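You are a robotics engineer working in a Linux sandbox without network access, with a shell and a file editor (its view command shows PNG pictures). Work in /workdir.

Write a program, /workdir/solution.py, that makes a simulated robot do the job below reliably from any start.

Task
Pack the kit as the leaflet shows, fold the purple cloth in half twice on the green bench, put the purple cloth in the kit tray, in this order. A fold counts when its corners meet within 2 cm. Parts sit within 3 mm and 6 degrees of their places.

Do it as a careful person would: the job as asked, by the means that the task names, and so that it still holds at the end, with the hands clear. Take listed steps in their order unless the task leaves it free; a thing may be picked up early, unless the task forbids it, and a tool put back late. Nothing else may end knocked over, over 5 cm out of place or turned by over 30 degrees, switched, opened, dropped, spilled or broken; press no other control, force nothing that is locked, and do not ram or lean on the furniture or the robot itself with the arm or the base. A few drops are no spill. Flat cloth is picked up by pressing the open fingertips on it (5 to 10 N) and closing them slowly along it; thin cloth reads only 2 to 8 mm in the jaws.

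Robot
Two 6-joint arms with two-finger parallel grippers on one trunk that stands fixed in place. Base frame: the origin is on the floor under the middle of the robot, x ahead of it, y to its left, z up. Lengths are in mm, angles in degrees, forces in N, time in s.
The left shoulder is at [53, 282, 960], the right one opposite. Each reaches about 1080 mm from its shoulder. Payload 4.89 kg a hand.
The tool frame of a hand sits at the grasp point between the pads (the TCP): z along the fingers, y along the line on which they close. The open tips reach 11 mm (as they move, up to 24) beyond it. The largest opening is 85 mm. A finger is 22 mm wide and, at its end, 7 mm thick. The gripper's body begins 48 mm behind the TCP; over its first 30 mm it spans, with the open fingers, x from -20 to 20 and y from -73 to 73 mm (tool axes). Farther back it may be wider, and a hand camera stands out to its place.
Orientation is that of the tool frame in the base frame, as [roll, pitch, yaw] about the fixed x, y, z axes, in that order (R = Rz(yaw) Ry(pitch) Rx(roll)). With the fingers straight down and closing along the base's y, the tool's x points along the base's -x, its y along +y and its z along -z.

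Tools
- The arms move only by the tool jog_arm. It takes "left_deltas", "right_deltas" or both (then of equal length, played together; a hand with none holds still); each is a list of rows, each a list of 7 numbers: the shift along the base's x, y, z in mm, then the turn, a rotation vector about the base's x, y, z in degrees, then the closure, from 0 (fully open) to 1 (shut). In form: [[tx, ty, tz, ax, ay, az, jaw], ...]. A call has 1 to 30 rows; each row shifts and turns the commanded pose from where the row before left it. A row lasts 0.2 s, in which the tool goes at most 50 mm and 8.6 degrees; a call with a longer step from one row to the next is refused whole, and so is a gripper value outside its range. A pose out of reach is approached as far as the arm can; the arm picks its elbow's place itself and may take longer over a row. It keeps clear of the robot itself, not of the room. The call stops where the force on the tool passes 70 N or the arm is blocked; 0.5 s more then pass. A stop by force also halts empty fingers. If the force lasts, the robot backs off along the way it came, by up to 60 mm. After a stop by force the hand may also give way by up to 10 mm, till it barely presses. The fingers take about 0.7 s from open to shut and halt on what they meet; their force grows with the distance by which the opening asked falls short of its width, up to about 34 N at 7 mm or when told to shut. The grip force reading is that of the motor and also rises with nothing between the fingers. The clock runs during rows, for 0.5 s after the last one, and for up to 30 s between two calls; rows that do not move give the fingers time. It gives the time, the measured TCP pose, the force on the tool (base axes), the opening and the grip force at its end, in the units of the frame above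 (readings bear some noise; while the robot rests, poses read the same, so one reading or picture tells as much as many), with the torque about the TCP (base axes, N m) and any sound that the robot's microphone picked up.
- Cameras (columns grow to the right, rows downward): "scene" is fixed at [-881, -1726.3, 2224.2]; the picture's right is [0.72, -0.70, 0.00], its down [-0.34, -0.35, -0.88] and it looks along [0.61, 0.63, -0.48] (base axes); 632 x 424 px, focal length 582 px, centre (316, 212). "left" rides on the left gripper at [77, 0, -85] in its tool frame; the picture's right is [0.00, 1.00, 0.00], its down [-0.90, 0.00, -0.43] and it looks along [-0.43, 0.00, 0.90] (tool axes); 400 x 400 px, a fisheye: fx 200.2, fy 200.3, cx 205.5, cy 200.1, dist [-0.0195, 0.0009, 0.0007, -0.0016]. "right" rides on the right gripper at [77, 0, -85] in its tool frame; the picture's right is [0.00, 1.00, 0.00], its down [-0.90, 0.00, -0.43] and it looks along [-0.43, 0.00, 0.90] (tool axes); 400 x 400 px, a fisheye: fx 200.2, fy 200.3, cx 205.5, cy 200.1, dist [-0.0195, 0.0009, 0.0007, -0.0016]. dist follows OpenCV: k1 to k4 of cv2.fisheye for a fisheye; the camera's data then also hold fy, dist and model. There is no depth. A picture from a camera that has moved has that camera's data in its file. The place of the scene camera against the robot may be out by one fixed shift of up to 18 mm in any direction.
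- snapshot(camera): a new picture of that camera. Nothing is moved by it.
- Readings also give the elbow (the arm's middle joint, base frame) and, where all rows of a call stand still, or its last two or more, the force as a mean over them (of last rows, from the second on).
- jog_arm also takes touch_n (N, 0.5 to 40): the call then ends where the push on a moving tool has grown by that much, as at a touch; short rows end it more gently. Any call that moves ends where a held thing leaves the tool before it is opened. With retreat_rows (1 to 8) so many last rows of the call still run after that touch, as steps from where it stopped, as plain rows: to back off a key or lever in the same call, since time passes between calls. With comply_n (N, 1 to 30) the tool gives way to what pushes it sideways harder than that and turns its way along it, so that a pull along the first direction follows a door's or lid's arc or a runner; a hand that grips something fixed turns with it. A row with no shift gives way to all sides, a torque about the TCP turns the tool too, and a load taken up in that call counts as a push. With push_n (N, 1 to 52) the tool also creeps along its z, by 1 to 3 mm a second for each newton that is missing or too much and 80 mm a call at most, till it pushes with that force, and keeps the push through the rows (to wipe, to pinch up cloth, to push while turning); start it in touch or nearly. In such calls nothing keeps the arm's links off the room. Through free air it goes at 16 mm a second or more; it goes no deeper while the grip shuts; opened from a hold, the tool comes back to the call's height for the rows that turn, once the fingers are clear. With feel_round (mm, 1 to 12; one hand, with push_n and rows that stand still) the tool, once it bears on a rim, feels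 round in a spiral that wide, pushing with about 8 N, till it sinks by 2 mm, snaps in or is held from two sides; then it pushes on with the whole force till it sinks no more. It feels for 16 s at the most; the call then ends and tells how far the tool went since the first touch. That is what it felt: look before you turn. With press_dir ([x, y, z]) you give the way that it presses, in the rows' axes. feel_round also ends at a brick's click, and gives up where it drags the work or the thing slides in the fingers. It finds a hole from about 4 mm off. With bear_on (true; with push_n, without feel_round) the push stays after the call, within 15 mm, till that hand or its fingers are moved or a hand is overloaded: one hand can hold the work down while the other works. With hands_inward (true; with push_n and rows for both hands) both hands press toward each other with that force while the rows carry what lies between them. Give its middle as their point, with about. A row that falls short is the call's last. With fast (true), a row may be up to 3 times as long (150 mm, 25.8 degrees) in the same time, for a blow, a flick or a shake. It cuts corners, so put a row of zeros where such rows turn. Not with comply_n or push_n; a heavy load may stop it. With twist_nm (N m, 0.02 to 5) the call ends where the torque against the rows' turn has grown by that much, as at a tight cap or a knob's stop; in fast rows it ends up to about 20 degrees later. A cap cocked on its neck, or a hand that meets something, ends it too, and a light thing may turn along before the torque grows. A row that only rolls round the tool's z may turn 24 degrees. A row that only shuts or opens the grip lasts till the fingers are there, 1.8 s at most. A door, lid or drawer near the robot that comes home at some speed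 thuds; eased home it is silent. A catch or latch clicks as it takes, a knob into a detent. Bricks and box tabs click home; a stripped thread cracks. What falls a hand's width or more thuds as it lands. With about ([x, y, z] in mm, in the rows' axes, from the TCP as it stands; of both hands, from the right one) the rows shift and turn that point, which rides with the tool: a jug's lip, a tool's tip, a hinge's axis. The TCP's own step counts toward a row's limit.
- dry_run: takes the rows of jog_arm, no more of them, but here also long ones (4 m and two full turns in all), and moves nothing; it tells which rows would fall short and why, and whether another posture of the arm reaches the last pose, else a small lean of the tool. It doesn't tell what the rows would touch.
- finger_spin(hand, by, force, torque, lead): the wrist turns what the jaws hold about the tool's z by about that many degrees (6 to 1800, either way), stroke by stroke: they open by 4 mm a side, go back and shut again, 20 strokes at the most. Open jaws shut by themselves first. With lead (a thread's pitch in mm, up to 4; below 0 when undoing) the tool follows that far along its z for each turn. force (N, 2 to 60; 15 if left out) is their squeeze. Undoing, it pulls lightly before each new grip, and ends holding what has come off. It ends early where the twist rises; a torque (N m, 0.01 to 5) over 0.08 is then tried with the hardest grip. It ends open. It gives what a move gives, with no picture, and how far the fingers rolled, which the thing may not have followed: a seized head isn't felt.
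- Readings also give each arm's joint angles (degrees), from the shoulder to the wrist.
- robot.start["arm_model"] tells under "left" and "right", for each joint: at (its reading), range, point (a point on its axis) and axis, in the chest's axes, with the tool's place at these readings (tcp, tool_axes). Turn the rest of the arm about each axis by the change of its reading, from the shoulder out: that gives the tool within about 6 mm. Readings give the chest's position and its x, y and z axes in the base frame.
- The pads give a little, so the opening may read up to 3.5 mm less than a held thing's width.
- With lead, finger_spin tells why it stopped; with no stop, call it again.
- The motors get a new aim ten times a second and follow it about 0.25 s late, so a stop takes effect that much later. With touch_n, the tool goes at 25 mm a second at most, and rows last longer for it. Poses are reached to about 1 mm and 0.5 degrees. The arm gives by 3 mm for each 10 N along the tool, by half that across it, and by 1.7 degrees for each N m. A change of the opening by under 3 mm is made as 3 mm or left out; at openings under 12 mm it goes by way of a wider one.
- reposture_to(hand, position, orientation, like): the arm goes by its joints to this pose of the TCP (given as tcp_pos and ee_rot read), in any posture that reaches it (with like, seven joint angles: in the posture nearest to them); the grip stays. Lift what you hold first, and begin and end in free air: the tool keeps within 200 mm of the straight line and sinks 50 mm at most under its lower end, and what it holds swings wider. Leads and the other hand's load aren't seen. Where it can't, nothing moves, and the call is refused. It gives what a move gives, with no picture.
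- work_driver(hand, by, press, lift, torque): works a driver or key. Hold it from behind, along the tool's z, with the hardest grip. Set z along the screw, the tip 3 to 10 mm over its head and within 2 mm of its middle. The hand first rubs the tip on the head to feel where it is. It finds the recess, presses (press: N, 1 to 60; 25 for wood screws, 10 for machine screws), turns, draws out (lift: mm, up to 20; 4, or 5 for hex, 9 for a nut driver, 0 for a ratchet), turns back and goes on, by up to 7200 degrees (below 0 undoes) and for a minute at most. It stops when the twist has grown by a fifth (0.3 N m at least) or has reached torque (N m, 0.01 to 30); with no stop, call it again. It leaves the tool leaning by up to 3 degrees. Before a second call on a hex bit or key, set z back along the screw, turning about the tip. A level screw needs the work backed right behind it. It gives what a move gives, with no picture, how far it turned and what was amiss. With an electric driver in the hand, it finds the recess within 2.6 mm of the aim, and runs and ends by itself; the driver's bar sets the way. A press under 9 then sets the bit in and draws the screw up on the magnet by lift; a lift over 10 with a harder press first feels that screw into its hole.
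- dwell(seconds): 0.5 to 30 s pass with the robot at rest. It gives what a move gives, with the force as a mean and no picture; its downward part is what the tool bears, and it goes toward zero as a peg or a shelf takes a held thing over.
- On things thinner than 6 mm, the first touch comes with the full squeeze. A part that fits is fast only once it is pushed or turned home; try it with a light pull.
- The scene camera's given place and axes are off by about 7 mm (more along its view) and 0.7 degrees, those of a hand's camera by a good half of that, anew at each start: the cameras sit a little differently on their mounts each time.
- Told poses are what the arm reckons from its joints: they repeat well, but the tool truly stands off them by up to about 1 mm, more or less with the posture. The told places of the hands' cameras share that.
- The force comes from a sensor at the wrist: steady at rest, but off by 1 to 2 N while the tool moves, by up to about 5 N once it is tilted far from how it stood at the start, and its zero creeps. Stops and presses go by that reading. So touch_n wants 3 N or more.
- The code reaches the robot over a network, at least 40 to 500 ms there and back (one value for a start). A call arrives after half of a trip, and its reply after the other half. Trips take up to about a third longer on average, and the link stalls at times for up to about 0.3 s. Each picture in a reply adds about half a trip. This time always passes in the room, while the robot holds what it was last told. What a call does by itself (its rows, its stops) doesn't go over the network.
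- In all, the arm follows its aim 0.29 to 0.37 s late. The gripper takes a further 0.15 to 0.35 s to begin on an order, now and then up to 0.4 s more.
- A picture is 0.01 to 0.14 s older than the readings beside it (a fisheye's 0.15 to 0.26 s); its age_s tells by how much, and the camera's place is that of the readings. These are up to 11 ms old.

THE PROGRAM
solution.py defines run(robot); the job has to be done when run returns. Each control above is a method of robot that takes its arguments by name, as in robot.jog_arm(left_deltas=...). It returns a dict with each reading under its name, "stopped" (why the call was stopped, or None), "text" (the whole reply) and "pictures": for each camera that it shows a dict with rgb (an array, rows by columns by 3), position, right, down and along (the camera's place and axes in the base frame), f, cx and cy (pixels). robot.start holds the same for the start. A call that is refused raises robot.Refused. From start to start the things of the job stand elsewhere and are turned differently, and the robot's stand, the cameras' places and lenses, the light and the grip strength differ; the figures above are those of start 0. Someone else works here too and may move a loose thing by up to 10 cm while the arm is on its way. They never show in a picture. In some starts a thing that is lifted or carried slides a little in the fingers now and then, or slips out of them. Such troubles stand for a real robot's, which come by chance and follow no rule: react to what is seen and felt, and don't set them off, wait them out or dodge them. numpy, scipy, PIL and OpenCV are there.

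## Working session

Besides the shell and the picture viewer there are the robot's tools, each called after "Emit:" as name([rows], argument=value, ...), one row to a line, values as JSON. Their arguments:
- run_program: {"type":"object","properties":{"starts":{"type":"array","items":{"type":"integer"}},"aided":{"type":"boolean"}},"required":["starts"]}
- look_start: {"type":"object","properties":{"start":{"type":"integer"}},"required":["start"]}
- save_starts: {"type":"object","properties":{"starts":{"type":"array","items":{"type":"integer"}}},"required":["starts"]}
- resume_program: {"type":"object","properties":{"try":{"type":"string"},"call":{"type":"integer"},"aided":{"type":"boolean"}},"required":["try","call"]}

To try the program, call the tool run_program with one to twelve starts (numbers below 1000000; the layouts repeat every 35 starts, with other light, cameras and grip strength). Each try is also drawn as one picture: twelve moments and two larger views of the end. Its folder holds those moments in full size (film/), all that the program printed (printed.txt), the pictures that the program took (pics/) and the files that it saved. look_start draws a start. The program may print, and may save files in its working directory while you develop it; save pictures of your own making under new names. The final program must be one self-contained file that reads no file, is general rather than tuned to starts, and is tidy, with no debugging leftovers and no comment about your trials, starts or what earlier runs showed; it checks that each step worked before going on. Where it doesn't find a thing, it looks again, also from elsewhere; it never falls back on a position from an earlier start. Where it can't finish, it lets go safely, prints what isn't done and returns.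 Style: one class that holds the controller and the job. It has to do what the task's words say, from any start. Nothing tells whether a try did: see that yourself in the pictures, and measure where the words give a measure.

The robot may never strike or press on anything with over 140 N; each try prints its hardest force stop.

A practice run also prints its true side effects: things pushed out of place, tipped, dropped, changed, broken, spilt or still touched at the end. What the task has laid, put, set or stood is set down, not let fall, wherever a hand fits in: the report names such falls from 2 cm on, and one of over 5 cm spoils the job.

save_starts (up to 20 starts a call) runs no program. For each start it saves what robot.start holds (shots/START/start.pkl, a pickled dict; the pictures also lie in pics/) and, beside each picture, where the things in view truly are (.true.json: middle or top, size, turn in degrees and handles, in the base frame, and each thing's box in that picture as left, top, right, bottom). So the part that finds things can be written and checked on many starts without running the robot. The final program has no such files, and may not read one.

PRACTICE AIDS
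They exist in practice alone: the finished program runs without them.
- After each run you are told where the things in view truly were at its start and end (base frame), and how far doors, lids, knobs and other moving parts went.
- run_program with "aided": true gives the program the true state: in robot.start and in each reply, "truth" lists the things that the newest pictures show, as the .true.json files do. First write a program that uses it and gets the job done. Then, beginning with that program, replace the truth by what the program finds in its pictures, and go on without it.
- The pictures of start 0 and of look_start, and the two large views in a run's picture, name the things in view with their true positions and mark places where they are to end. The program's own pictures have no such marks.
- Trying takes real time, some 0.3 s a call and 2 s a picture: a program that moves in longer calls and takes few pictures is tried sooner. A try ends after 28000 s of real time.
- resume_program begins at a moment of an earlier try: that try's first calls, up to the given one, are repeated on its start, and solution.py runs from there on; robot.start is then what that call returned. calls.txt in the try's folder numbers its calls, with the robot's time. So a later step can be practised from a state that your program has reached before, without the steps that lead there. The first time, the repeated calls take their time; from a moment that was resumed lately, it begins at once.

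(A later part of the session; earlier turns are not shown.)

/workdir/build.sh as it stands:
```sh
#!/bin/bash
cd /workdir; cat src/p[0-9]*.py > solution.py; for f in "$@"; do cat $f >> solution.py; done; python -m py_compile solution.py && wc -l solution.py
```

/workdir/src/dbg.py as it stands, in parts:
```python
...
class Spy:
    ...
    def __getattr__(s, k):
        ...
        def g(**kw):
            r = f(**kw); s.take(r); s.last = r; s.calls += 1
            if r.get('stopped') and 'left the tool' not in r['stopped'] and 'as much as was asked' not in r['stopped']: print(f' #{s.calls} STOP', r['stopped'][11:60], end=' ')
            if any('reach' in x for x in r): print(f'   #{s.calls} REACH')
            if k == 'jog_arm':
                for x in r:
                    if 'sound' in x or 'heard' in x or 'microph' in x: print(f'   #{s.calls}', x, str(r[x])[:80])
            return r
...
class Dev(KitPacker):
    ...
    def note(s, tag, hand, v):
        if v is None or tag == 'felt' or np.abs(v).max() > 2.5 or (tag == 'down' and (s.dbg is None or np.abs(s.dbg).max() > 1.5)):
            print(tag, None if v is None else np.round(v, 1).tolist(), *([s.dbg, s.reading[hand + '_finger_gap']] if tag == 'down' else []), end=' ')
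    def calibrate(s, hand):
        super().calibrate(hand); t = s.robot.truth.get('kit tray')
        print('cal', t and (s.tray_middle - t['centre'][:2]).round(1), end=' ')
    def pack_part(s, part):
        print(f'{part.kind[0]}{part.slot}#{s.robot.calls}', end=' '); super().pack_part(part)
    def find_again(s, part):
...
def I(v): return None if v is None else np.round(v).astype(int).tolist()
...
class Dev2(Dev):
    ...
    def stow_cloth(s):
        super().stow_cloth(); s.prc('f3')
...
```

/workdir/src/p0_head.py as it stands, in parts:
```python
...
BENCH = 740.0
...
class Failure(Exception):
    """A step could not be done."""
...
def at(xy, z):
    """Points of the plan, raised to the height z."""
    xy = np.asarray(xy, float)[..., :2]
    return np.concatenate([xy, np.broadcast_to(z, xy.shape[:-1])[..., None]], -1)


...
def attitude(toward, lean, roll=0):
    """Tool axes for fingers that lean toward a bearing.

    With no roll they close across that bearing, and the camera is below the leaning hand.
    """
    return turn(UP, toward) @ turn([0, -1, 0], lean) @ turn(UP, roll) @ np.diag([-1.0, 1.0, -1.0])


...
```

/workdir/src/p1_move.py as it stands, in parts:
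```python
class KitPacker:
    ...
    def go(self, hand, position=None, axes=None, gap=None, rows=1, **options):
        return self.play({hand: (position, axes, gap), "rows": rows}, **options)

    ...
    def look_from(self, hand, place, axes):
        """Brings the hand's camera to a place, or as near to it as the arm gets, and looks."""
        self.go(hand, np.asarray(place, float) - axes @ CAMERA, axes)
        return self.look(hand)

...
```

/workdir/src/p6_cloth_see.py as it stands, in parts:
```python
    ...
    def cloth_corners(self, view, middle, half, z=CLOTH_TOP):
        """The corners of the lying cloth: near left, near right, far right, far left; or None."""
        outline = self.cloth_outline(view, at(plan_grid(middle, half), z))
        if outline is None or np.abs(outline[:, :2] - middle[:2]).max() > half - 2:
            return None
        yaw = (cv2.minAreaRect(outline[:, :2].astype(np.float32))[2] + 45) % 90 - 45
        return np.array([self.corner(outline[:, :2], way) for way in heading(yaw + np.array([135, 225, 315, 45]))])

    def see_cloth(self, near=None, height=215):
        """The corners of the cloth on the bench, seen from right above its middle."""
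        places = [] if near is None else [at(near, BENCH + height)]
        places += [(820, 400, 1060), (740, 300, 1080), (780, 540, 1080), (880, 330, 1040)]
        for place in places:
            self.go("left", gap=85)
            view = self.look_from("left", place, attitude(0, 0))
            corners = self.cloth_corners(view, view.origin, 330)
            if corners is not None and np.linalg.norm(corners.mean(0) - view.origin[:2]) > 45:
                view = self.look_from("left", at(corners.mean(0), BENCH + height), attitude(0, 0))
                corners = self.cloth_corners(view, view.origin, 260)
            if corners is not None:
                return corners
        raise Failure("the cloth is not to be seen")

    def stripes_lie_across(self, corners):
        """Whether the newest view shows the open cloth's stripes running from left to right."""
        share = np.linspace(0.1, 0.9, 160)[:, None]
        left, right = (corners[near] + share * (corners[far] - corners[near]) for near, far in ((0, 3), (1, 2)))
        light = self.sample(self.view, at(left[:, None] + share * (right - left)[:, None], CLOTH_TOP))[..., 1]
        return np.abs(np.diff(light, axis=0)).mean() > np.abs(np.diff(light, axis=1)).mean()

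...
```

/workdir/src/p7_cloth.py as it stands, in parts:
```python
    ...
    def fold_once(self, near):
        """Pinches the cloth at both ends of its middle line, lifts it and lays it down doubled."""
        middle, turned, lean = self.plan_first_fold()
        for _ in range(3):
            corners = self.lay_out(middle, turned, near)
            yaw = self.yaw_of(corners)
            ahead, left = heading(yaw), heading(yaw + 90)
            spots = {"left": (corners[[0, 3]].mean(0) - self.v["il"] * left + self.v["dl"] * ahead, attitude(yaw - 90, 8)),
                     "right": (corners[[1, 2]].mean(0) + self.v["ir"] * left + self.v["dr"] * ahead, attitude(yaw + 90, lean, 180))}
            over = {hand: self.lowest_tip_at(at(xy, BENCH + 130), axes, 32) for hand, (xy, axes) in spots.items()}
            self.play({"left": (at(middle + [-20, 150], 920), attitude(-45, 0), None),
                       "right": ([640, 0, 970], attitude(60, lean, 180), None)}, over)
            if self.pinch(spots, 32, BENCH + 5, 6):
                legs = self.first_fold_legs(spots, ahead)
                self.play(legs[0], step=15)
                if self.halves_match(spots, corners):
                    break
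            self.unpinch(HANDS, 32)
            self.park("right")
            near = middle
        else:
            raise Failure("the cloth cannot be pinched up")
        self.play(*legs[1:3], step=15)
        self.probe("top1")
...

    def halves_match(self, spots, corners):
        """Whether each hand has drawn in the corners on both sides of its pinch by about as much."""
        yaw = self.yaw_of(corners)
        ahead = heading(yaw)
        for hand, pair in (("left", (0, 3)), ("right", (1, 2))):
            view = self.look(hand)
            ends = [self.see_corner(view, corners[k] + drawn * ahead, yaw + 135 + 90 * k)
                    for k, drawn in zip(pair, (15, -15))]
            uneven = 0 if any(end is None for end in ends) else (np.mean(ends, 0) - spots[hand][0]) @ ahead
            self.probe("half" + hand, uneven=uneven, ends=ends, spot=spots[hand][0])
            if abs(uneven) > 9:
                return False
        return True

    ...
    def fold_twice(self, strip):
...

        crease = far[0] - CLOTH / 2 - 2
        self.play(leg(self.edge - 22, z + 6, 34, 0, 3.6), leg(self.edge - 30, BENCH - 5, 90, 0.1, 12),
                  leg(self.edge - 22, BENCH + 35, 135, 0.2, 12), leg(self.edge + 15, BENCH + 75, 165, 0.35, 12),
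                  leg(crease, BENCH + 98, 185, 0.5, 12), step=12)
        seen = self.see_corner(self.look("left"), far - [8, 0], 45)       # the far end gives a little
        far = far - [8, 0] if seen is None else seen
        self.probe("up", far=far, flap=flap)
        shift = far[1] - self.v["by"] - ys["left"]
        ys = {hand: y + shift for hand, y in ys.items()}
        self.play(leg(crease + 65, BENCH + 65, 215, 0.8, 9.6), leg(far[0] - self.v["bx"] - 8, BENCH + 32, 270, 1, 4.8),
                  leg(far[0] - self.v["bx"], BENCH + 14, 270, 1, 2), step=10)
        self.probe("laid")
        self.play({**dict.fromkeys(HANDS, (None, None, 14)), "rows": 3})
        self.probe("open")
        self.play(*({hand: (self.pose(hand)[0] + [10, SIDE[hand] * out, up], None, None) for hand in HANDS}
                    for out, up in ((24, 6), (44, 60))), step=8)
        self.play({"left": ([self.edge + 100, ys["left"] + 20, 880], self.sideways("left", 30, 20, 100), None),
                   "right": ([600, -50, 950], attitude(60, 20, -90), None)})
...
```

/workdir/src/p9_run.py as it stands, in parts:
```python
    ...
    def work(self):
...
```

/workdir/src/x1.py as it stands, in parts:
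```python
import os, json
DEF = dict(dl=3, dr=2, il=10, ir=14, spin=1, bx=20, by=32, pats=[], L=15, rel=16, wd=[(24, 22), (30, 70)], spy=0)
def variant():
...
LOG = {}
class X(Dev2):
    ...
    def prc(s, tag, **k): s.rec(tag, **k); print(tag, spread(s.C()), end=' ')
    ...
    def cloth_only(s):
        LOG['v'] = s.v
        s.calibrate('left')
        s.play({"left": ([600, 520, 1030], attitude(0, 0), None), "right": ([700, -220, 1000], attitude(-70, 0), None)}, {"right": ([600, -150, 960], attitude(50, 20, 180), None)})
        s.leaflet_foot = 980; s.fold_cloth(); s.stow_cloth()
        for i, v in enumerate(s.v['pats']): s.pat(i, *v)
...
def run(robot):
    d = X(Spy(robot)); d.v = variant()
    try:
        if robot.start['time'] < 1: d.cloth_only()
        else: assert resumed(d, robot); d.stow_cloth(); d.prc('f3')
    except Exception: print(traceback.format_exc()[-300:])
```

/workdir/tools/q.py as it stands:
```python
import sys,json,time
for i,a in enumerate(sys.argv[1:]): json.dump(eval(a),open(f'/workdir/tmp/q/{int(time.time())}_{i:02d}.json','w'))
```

View /workdir/tmp/a.png

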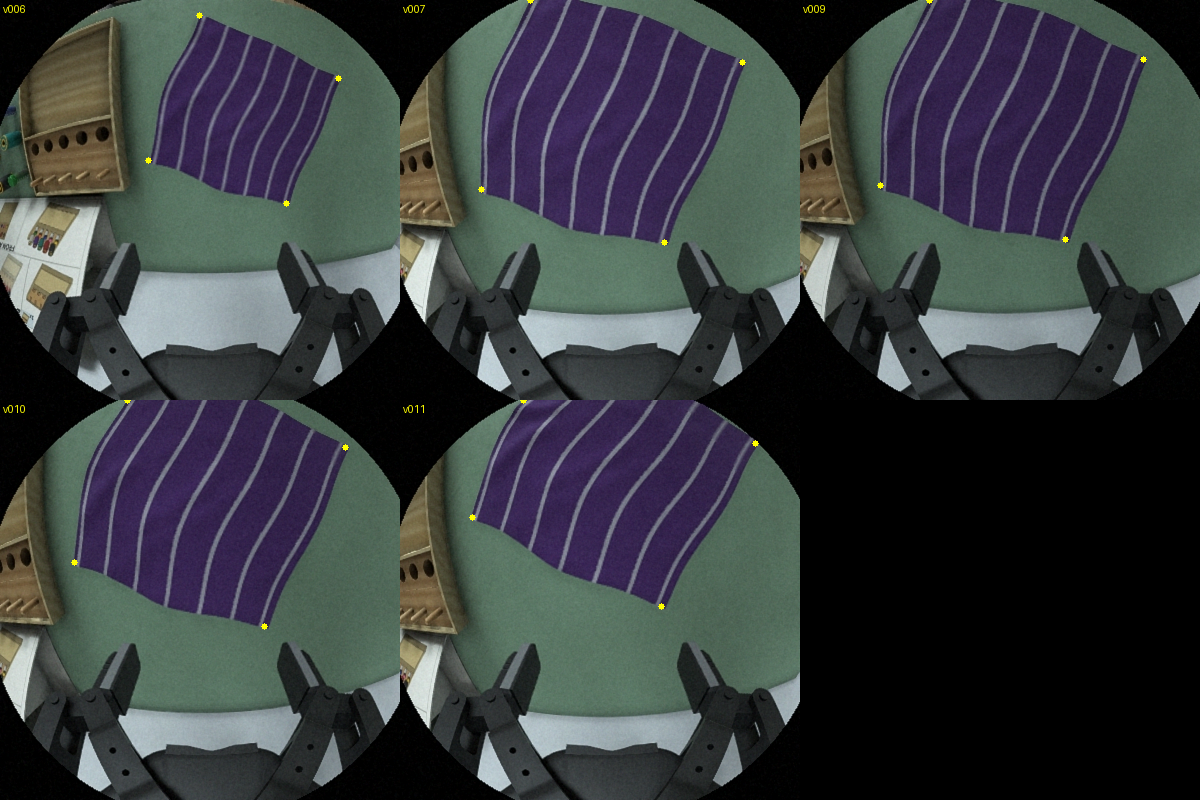

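```bash
cd /workdir; python - <<'E'
s=open('src/p6_cloth_see.py').read()
a=s.index('    def see_cloth('); b=s.index('    def stripes_lie_across(')
s=s[:a]+'''    def see_cloth(self, near=None, height=220):
        """The corners of the cloth on the bench, from a view that is right above it and shows all of it."""
        places = [] if near is None else [at(near, BENCH + height) - [15, 0, 0]]
        places += [(800, 400, 1060), (720, 300, 1080), (760, 540, 1080), (880, 330, 1040)]
        self.go("left", gap=85)
        for place in places:
            for _ in range(3):
                view = self.look_from("left", place, attitude(0, 0))
                corners = self.cloth_corners(view, view.origin, 330)
                if corners is None:
                    break
                middle, nearest = corners.mean(0), corners[:, 0].min()
                if (np.linalg.norm(middle - view.origin[:2]) < 70
                        and view.origin[0] - nearest < 0.61 * (view.origin[2] - BENCH)):
                    return corners
                place = (min(middle[0], nearest + 0.5 * height), middle[1], BENCH + height)
        raise Failure("the cloth is not to be seen")

'''+s[b:]
open('src/p6_cloth_see.py','w').write(s)
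s=open('src/p7_cloth.py').read()
s=s.replace("(np.mean(ends, 0) - spots[hand][0]) @ ahead","(np.mean(ends, 0) - corners[[*pair]].mean(0)) @ ahead").replace("abs(uneven) > 9","abs(uneven) > 6.5").replace(", ends=ends, spot=spots[hand][0])",")")
s=s.replace("self.halves_match(spots, corners)","self.halves_match(corners)").replace("def halves_match(self, spots, corners)","def halves_match(self, corners)")
s=s.replace('self.v["il"] *','10 *').replace('self.v["ir"] *','14 *').replace('self.v["dl"] *','3 *').replace('self.v["dr"] *','2 *')
s=s.replace('self.v["by"]','32').replace('self.v["bx"] - 8','28').replace('self.v["bx"]','20')
open('src/p7_cloth.py','w').write(s)
E
for d in runs/04[7-9]_* runs/05[01]_*; do t=$(grep -a -o -E "(s|t)[0-9]#[0-9]+ [^st]*(STOP[^#]*|AGAIN[^#]*|down None[^#]*)" $d/printed.txt | head -3 | cut -c1-130 | tr '\n' '|'); [ -n "$t" ] && echo "$d $t"; done; cat runs/051_start19/printed.txt | cut -c1-900
```

```text
runs/051_start13 s1#66 AGAIN 18 [ 658. -189.] s2|t4#273 edge 0.4 plan 153 24  #315 STOP row 2 (left hand): the held thing left the tool;  flat [0, -1] |
runs/051_start14 t4#263 edge -0.4 plan 145 10  #308 STOP row 2 (left hand): the held thing left the tool;  flat [1, 1] |
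runs/051_start19 t0#167 down [0.1, 0.7, 17.2] [ 0.7 -0.8] 23.7  #187 STOP row 10 (right hand): it sank and bears again, or  felt [0.7, -0.4, -0.2] |t2#218  #232 STOP row 4 (right hand): the held thing left the tool; AGAIN 44 Not done: packing the kit, folding the cloth, putting|
runs/051_start2 s3#113 AGAIN 27 [ 753. -215.] s4|
runs/051_start31 t0#269 edge 1.2 plan 145 44  #311 STOP row 2 (left hand): the held thing left the tool;  flat [1, 1] flat [1, 0] flat [1, 0] Not d|
runs/051_start7 t4#269 edge -0.0 plan 145 22  #314 STOP row 2 (left hand): the held thing left the tool;  flat [1, 0] |
runs/051_start8 t4#273 edge 0.6 plan 145 10  #315 STOP row 2 (left hand): the held thing left the tool;  flat [0, 0] |
cal [-0.2  0.6] cal [1.7 0.5] s0#40 s1#66 s2#91 down [0.1, -0.1, 30.9] [ 1.2 -0.6] 33.9 felt [-0.4, -0.5, 0.3] s3#117 s4#142 t0#167 down [0.1, 0.7, 17.2] [ 0.7 -0.8] 23.7  #187 STOP row 10 (right hand): it sank and bears again, or  felt [0.7, -0.4, -0.2] t1#191 down [-0.2, -0.3, 17.4] [-0.3 -0.3] 23.7 felt [-0.1, 0.6, -0.4] t2#218  #232 STOP row 4 (right hand): the held thing left the tool; AGAIN 44 Not done: packing the kit, folding the cloth, putting the cloth in the tray (a tube is lost).
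```

```bash
cd /workdir; ls -d runs/04[7-9]_* runs/05[01]_* | sed 's/runs.//' | tr '\n' ' '; echo; grep -a -l "slip\|left the tool" runs/0[0-4]*/printed.txt | wc -l; for d in runs/048_* runs/049_* runs/050_* runs/051_*; do echo "$d $(head -c 420 $d/printed.txt | tr '\n' ' ' | sed 's/edge.*//; s/#[0-9]* //g' | cut -c1-330)"; done; sed -n 226,234p runs/051_start19/calls.txt | tr '\n' ';'; ls runs/051_start19 | sed -n 42,60p | tr '\n' ' '
```

```text
047_start0 047_start10 047_start14 047_start21 047_start22 047_start25 047_start3 047_start6 048_start21 049_start0 049_start10 049_start14 049_start21 049_start22 049_start25 049_start3 049_start6 050_start0 050_start12 050_start14 050_start19 050_start25 050_start3 050_start31 050_start6 051_start1 051_start12 051_start13 051_start14 051_start19 051_start2 051_start31 051_start7 051_start8 051_start9 
13
runs/048_start21 592 310 90  T60:..bb... T70:bbbbx.. T80:bbbbxx. 592 310 -90  T60:..bb... T70:bbbbx.. T80:bbbxxx. 592 380 90  T60:..bbb.. T70:.bbbxx. T80:.bbbxx. 592 380 -90  T60:x.bbb.. T70:xbbbxx. T80:xbbbxx. 592 450 90  T60:..bbb.. T70:..bbbx. T80:.bbbbxx 592 450 -90  T60:x.bbb.. T70:xxbbbx. T80:xxbbbxx 642 310 90  T60:....... T70:....x.. T80
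runs/049_start0 {'short': 16, 'dy': 24} f1 [7, 4] [-1, 1]   f2 26 a [6, -4, -5, 4] l [9, 3, 4, -17] 0.27   LIP 28 42 -1 28 15 20 60 64 len 120 
runs/049_start10 {'short': 16, 'dy': 24} f1 [4, 5] [5, 3]   f2 17 a [8, -2, -1, -6] l [5, 2, -1, -5] z [6, 0, 0, 8] 0.25   LIP 35 42 1 28 15 20 60 64 len 119 
runs/049_start14 {'short': 16, 'dy': 24} f1 [4, 7] [4, 6]   f2 15 a [4, 0, 3, -8] l [6, -2, -4, -2] 0.26   LIP 35 42 1 28 0 20 60 64 len 116 
runs/049_start21 {'short': 16, 'dy': 24} f1 [1, 7] [4, 5]   f2 13 a [3, 0, 3, -5] l [5, 2, -3, -5] 0.27   LIP 28 60 -1 28 15 20 60 64 len 123 
runs/049_start22 {'short': 16, 'dy': 24} f1 [4, 10] [11, 8]   f2 14 a [9, -5, 0, -4] l [2, 2, -2, -2] 0.27   LIP 35 28 1 28 15 20 60 64 len 119 
runs/049_start25 {'short': 16, 'dy': 24} f1 [2, 7] [5, 6]   f2 16 a [2, 0, 2, -4] l [8, 2, -3, -7] 0.27   LIP 28 60 1 28 15 20 60 64 len 124 
runs/049_start3 {'short': 16, 'dy': 24} f1 [6, 7] [-3, 5]   f2 17 a [4, -4, -2, 0] l [9, -1, 0, -8] 0.27   LIP 35 60 1 28 15 20 60 64 len 120 
runs/049_start6 {'short': 16, 'dy': 24} f1 [5, 15] [1, 14]   f2 19 a [7, -3, 6, -10] l [1, 5, 1, -7] z [4, 0, 0, 7] 0.26   LIP 28 42 1 28 15 20 60 64 len 116 
runs/050_start0 cal left [ 2.   2.8  3.   0.3 -0.2 -0. ] (array([0.5, 0.9]), 0.6) 
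runs/050_start12 cal left [ 2.6  1.6  2.8  0.2 -0.3  0. ] (array([ 0.4, -0.8]), -0.4) 
runs/050_start14 cal left [ 3.2  0.7  3.4 -0.  -0.  -0.1] (array([-0.7, -0.2]), -0.2) 
runs/050_start19 cal left [-1.7 -3.2  6.5 -0.2 -0.  -0.4] (array([-0.5,  0.4]), 0.4) 
runs/050_start25 cal left [ 3.   1.3 -1.4  0.2 -0.1  0. ] (array([1.2, 1.2]), 0.5) 
runs/050_start3 cal left [ -2.1  -1.3 -13.8   0.5  -0.1  -0. ] (array([ 0.5, -0.2]), -0.1) 
runs/050_start31 cal left [ 0.  -1.6 -2.5  0.3 -0.2 -0.3] (array([0.8, 0.2]), -0.4) 
runs/050_start6 cal left [-1.5  0.3  8.   0.4 -0.   0.2] (array([-0.1, -0.9]), 0.1) 
runs/051_start1 cal [-0.5  0.2] cal [0.5 0.2] s0Not done: packing the kit, folding the cloth, putting the cloth in the tray (the rack is not to be made out). 
runs/051_start12 cal [ 0.5 -0.8] cal [ 0.3 -0.1] s0Not done: packing the kit, folding the cloth, putting the cloth in the tray (the rack is not to be made out). 
runs/051_start13 cal [-0.7 -0.5] cal [-0.1  1.4] s0s1AGAIN 18 [ 658. -189.] s2s3s4t0t1t2t3t4
runs/051_start14 cal [-0.6 -0.2] cal [0.6 0.3] s0s1s2s3s4t0t1down [0.2, -0.4, 0.9] [0.6 1.8] 23.7 t2down [0.4, 0.6, -0.2] None 24.0 t3t4
runs/051_start19 cal [-0.2  0.6] cal [1.7 0.5] s0s1s2down [0.1, -0.1, 30.9] [ 1.2 -0.6] 33.9 felt [-0.4, -0.5, 0.3] s3s4t0down [0.1, 0.7, 17.2] [ 0.7 -0.8] 23.7  STOP row 10 (right hand): it sank and bears again, or  felt [0.7, -0.4, -0.2] t1down [-0.2, -0.3, 17.4] [-0.3 -0.3] 23.7 felt [-0.1, 0.6, -0.4] t2 STOP row 4 (right hand): the held thin
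runs/051_start2 cal [-0.1 -0.4] cal [ 0.5 -0.6] s0s1s2s3AGAIN 27 [ 753. -215.] s4t0down [0.2, 0.4, 0.2] [ 0.8 -2. ] 23.7 t1t2t3t4
runs/051_start31 cal [0.7 0.1] cal [ 0.5 -0.7] s4s3down [-0.1, -0.1, 31.3] [ 1.1 -1. ] 33.3 felt [0.3, 0.0, 1.2] s2s1s0t4down [-0.7, 0.2, 17.6] [-1.1 -0.1] 23.7 felt [-1.0, -0.0, -0.4] t3down [-0.2, 0.4, 0.1] None 23.7 t2down [-0.0, -0.6, 0.2] None 23.7 t1t0
runs/051_start7 cal [ 0.3 -0.9] cal [-0.2 -0.4] s0s1s2s3s4t0down [-0.3, 0.2, 17.2] [-1.4 -0.1] 23.9 felt [-1.0, -0.0, -0.2] t1t2t3t4
runs/051_start8 cal [-0.6  0.2] cal [-0.2 -0.7] s0s1s2s3s4down [0.1, 0.2, 30.7] [0.2 0.1] 33.6 felt [-0.9, -0.2, -0.3] t0t1t2t3t4
runs/051_start9 cal [-0.7  0.2] cal [0.2 0.5] s0s1s2s3s4t0t1t2t3t4
226 347.8 s jog_arm;227 349.8 s jog_arm;228 351.0 s jog_arm;229 352.2 s jog_arm;230 353.5 s jog_arm;231 354.9 s jog_arm;232 356.7 s jog_arm;233 357.8 s jog_arm;234 359.4 s jog_arm;v036_right_insert.pkl v037_right_is_seated.pkl v038_right_take.pkl v039_right_take.pkl v040_right_insert.pkl v041_right_is_seated.pkl v042_right_take.pkl v043_right_take.pkl v044_right_insert.pkl v045_right_survey.pkl v046_right_survey.pkl v047_right_survey.pkl v048_right_survey.pkl v049_right_survey.pkl v050_right_survey.pkl v051_right_survey.pkl v052_right_survey.pkl v053_right_survey.pkl 
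```

```bash
cd /workdir; python - <<'E'
s=open('src/x1.py').read()
s=s.replace("DEF = dict(dl=3, dr=2, il=10, ir=14, spin=1, bx=20, by=32,","DEF = dict(full=1, spin=1,")
s=s.replace("        if robot.start['time'] < 1: d.cloth_only()","        if robot.start['time'] < 1 and d.v['full']: LOG['v'] = d.v; d.work()\n        elif robot.start['time'] < 1: d.cloth_only()")
s=s.replace("d.stow_cloth(); d.prc('f3')","d.stow_cloth()")
open('src/x1.py','w').write(s)
s=open('src/dbg.py').read()
s=s.replace("if r.get('stopped') and 'left the tool' not in r['stopped'] and 'as much as was asked' not in r['stopped']:","if r.get('stopped') and ('left the tool' not in r['stopped'] or 'right hand' in r['stopped']) and 'as much as was asked' not in r['stopped'] and 'it sank' not in r['stopped']:")
s=s.replace("print(f'   #{s.calls} REACH')","print(f'#{s.calls} REACH', end=' ')")
s=s.replace("print(f'{part.kind[0]}{part.slot}#{s.robot.calls}', end=' '); super()","print(f'{part.kind[0]}{part.slot}', end=''); super()")
s=s.replace("        print('cal', t and (s.tray_middle - t['centre'][:2]).round(1), end=' ')\n","")
s=s.replace("""        if v is None or tag == 'felt' or np.abs(v).max() > 2.5 or (tag == 'down' and (s.dbg is None or np.abs(s.dbg).max() > 1.5)):
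            print(tag, None if v is None else np.round(v, 1).tolist(), *([s.dbg, s.reading[hand + '_finger_gap']] if tag == 'down' else []), end=' ')""","""        if v is None or np.abs(v).max() > 2.5:
            print(f' #{s.robot.calls}', tag, I(v), *([s.dbg] if tag == 'down' else []), end=' ')""")
open('src/dbg.py','w').write(s)
E
./build.sh src/dbg.py src/x1.py; ls tmp/q; python tools/q.py "dict()" "dict()" "dict()" "dict()" "dict()" "dict()" "dict()" "dict()" "dict(rel=12)" "dict(rel=12)" "dict(wd=[(16,30),(20,70)])" "dict(wd=[(16,30),(20,70)])"
```

```text
1460 solution.py
```

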